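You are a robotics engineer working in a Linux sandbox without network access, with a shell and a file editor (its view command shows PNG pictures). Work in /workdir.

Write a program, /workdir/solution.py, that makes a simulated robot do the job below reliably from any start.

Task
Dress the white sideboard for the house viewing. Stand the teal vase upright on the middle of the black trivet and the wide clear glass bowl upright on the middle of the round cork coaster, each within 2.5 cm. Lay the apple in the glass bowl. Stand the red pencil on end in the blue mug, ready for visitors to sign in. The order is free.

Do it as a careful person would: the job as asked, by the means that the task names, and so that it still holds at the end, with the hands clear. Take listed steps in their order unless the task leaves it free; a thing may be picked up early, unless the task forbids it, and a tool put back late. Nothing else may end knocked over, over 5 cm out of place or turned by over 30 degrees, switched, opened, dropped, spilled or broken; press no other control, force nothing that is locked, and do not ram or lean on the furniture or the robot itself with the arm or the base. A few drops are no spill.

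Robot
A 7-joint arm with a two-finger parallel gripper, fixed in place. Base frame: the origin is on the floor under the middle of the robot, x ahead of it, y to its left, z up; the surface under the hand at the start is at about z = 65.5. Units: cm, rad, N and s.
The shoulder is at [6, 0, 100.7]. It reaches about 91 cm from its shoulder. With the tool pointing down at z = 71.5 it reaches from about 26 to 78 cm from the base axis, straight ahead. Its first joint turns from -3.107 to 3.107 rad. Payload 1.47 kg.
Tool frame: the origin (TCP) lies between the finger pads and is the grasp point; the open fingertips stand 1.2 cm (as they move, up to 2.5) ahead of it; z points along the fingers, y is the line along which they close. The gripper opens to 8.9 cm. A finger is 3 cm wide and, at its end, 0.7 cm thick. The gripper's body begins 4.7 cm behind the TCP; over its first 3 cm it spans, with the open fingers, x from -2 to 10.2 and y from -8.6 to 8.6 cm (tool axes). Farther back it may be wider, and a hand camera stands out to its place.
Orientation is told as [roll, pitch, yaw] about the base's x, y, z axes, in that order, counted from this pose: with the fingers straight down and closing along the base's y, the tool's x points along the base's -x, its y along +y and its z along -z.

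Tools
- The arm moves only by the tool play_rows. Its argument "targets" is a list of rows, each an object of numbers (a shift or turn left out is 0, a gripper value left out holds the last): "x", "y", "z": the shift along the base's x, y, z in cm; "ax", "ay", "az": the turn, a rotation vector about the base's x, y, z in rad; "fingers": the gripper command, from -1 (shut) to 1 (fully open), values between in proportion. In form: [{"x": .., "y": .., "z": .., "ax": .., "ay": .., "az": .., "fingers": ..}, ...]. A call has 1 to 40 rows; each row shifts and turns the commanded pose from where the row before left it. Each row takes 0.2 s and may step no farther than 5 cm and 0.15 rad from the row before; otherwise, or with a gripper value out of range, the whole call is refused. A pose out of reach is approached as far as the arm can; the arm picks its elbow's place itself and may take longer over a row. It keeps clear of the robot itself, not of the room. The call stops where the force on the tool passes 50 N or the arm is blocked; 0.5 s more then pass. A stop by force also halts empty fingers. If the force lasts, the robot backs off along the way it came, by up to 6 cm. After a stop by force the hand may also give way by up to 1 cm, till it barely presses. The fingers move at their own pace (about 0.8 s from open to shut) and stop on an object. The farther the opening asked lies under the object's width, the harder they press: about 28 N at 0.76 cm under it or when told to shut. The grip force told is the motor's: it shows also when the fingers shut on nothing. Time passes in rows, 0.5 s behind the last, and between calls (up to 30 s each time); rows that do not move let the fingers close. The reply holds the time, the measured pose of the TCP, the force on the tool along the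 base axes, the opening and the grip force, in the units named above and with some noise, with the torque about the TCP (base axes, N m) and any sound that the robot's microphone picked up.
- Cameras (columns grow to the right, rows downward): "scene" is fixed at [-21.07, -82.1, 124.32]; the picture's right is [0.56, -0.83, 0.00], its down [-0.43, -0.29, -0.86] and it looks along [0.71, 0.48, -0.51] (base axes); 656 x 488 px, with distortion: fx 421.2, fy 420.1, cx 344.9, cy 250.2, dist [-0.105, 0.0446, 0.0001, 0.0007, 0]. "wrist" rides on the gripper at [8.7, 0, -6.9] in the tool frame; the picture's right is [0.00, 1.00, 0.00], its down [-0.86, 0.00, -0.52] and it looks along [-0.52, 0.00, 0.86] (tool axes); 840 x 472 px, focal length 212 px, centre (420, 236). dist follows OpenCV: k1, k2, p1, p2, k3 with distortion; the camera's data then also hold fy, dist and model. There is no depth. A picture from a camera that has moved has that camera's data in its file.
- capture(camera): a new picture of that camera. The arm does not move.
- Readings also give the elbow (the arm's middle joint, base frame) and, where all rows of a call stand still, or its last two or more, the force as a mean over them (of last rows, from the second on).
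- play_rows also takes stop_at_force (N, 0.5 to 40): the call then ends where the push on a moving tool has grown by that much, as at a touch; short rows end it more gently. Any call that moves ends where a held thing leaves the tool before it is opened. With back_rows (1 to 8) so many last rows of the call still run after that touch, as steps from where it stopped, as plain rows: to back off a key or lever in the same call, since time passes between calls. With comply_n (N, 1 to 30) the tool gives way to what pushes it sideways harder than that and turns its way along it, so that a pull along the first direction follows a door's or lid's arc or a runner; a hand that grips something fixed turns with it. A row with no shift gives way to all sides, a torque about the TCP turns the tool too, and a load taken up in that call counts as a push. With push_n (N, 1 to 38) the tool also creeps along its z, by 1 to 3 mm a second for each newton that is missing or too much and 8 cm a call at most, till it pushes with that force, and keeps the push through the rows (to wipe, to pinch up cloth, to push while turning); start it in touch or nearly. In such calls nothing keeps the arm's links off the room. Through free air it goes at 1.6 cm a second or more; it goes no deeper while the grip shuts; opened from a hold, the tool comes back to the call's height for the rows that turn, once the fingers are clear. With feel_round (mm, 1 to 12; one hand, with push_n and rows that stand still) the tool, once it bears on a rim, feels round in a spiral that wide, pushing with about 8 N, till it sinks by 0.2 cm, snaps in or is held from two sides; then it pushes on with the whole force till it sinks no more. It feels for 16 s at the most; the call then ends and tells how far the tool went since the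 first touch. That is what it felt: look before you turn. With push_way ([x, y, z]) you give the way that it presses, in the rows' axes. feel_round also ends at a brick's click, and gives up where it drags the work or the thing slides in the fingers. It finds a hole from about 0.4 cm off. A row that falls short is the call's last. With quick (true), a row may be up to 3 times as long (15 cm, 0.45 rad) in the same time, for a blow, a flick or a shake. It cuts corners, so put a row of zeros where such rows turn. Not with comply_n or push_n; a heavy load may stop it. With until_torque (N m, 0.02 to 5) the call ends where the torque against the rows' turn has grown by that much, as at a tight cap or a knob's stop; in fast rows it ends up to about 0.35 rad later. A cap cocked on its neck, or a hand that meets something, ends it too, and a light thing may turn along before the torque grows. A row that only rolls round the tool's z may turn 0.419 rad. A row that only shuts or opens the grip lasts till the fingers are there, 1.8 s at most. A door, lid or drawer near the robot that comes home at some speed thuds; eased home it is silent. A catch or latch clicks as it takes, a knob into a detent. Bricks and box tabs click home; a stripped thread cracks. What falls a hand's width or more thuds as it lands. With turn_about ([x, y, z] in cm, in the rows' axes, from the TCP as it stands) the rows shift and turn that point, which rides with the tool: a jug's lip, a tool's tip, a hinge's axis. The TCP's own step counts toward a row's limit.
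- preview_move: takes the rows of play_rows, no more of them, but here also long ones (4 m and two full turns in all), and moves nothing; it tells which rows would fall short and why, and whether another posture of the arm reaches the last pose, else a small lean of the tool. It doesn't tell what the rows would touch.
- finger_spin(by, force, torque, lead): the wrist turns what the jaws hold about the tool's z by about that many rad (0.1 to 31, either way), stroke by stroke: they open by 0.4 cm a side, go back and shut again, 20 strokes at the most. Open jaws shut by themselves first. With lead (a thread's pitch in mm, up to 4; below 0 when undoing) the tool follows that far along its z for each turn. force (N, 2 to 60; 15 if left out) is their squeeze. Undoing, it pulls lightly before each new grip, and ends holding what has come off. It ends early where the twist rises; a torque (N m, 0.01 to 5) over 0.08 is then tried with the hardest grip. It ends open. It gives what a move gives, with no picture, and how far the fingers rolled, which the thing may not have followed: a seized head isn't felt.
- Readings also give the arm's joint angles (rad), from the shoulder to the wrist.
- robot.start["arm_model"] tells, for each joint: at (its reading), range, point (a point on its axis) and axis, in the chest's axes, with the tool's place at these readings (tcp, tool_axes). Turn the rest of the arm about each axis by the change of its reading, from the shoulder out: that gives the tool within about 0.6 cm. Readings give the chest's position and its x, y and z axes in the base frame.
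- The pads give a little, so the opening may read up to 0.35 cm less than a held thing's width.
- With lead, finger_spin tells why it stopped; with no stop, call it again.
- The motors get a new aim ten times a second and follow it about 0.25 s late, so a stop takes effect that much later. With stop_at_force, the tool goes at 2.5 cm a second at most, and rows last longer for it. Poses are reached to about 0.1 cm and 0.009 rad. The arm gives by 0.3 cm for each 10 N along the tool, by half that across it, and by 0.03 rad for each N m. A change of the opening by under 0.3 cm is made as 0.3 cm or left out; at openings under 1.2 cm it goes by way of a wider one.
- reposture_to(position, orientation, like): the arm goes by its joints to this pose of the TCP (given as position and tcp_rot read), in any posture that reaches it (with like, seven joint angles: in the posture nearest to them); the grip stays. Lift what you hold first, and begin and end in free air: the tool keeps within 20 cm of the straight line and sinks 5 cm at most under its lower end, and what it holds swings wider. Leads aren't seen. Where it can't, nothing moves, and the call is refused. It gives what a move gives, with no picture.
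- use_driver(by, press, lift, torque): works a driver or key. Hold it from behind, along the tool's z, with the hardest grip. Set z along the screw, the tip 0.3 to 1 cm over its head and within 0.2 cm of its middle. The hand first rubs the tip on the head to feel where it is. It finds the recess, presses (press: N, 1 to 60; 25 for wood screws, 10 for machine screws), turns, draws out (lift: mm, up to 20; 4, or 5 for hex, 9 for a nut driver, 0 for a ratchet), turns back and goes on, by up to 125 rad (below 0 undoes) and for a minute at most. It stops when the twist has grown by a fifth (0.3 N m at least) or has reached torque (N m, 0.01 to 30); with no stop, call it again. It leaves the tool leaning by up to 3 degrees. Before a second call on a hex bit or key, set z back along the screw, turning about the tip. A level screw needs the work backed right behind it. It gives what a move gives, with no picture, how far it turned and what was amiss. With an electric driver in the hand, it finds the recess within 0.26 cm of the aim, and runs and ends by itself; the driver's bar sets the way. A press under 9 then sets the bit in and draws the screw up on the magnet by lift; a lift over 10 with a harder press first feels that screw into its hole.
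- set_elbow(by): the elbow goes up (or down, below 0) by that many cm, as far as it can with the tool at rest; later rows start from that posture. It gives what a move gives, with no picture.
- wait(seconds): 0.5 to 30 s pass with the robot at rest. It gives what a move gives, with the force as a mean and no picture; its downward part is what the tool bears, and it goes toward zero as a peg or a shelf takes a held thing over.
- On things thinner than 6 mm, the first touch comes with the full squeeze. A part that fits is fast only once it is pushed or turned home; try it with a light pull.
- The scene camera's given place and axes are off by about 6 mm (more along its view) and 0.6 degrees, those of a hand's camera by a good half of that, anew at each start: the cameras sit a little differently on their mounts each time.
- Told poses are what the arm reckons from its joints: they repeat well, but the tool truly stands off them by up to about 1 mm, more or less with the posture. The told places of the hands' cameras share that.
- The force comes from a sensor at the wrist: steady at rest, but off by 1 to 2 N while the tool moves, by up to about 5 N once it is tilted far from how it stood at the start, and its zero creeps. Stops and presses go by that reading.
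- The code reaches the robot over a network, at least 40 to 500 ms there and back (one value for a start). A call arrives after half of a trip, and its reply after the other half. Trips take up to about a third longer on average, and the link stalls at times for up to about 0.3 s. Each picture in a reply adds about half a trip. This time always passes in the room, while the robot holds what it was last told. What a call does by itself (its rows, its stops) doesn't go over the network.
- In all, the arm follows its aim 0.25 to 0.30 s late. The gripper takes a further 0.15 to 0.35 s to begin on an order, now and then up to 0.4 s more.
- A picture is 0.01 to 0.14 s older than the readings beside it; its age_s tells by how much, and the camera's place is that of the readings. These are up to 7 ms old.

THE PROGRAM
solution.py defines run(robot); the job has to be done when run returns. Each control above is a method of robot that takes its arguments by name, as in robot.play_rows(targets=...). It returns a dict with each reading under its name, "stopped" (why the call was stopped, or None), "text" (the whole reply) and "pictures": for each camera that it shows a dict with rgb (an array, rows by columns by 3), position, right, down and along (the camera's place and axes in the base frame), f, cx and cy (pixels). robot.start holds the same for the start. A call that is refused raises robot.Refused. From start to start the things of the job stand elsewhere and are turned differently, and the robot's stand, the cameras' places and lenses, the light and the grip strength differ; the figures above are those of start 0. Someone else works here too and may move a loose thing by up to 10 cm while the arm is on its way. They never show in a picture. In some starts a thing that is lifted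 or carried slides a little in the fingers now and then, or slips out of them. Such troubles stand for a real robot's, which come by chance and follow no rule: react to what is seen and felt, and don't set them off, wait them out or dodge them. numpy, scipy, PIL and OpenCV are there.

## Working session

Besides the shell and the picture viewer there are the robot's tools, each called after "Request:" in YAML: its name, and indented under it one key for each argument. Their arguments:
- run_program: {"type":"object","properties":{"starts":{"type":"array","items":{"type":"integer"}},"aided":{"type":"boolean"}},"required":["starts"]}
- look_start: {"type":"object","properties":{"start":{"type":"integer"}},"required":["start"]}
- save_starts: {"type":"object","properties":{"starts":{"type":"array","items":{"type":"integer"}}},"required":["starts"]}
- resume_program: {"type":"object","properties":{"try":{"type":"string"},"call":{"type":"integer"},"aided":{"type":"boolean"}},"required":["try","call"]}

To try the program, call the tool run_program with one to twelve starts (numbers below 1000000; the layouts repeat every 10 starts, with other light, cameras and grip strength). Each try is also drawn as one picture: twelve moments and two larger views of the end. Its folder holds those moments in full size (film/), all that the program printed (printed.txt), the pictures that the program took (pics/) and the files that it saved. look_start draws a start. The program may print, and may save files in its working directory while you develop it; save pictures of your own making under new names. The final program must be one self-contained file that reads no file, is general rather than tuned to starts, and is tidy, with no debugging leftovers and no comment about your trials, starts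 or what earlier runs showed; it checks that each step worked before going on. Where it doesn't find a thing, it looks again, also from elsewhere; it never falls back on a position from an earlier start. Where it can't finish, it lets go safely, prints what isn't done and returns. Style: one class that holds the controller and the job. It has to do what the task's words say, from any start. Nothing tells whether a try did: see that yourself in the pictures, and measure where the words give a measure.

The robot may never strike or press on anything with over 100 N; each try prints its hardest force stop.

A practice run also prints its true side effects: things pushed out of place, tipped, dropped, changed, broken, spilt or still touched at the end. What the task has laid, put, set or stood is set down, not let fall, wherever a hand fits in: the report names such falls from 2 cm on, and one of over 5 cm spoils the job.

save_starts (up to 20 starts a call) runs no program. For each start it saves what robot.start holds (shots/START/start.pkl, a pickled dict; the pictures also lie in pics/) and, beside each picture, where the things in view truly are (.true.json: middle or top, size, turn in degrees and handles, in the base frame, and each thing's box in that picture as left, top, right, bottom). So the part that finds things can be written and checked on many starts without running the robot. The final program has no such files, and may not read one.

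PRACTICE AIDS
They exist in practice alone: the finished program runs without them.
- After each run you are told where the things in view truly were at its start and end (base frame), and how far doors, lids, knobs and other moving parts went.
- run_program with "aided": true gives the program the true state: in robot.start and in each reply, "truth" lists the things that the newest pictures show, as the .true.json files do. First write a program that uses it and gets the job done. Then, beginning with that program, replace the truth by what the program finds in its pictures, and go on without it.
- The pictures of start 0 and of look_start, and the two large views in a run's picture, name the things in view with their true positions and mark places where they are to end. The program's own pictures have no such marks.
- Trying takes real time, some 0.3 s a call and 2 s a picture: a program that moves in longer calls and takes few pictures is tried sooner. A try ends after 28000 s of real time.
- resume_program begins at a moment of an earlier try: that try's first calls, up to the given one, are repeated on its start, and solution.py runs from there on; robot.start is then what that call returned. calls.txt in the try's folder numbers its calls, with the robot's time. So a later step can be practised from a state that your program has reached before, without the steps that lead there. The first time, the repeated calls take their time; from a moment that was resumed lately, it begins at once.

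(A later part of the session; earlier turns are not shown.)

Request:
resume_program:
  try: "025_start3322"
  call: 94
  aided: true

```text
start 3322: the program ran to its end; ended at 203 s after 1 calls; force stops 0; side effects: teal vase is still touched; picture: runs/026_start3322/film.png
truly, at the start (base frame, cm): teal vase middle [66.8, -30.4, 76.0], turned -156.0 degrees; trivet top [46.8, -28.5, 67.3], turned 82.0 degrees; glass candle bowl middle [32.2, 42.8, 69.5], turned 75.0 degrees; coaster top [62.3, 35.3, 66.1], turned -20.0 degrees; apple middle [39.5, 28.5, 68.8], turned 18.0 degrees; pencil middle [42.2, 16.1, 65.9], turned -144.0 degrees; mug middle [62.9, -12.4, 70.2], turned -96.0 degrees; lid middle [49.0, -4.6, 77.9], turned 180.0 degrees; candle tin middle [49.0, -4.6, 71.9], turned 180.0 degrees; trivet middle [46.8, -28.5, 66.4], turned 82.0 degrees
truly, at the end (base frame, cm): teal vase middle [67.0, -30.6, 76.1], turned -158.0 degrees; trivet top [46.8, -28.5, 67.3], turned 82.0 degrees; glass candle bowl middle [62.4, 35.3, 70.1], turned 17.0 degrees; coaster top [62.3, 35.3, 66.1], turned -20.0 degrees; apple middle [62.4, 35.2, 69.7], turned 17.0 degrees; pencil middle [64.7, -9.8, 73.2], turned -149.0 degrees; mug middle [62.9, -12.4, 70.2], turned -96.0 degrees; trivet middle [46.8, -28.5, 66.4], turned 82.0 degrees; lid middle [49.0, -4.6, 77.9], turned 180.0 degrees; candle tin middle [49.0, -4.6, 71.9], turned 180.0 degrees; small dish middle [37.5, -53.1, 67.0], turned 180.0 degrees
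truly, parts that move: white sideboard upper dining drawer slides from 0 (shut) to 320 (open) mm: 0 at the start, 0 to 0 on the way, 0 at the end; sliding sideboard door slides from 0 (shut) to 390 (open) mm: 0 at the start, 0 to 0 on the way, 0 at the end
{'stopped': None, 'position': [66.44, -31.11, 89.01], 'ft_force': [1.2, -2.4, 3.2], 'gripper_width': 4.28} []
[('teal vase', [67.0, -30.6, 76.1], 1)]
```

```bash
cd /workdir && cp final_v1.py solution.py && cmp solution.py runs/025_start3322/solution.py && echo restored
```

```text
restored
```

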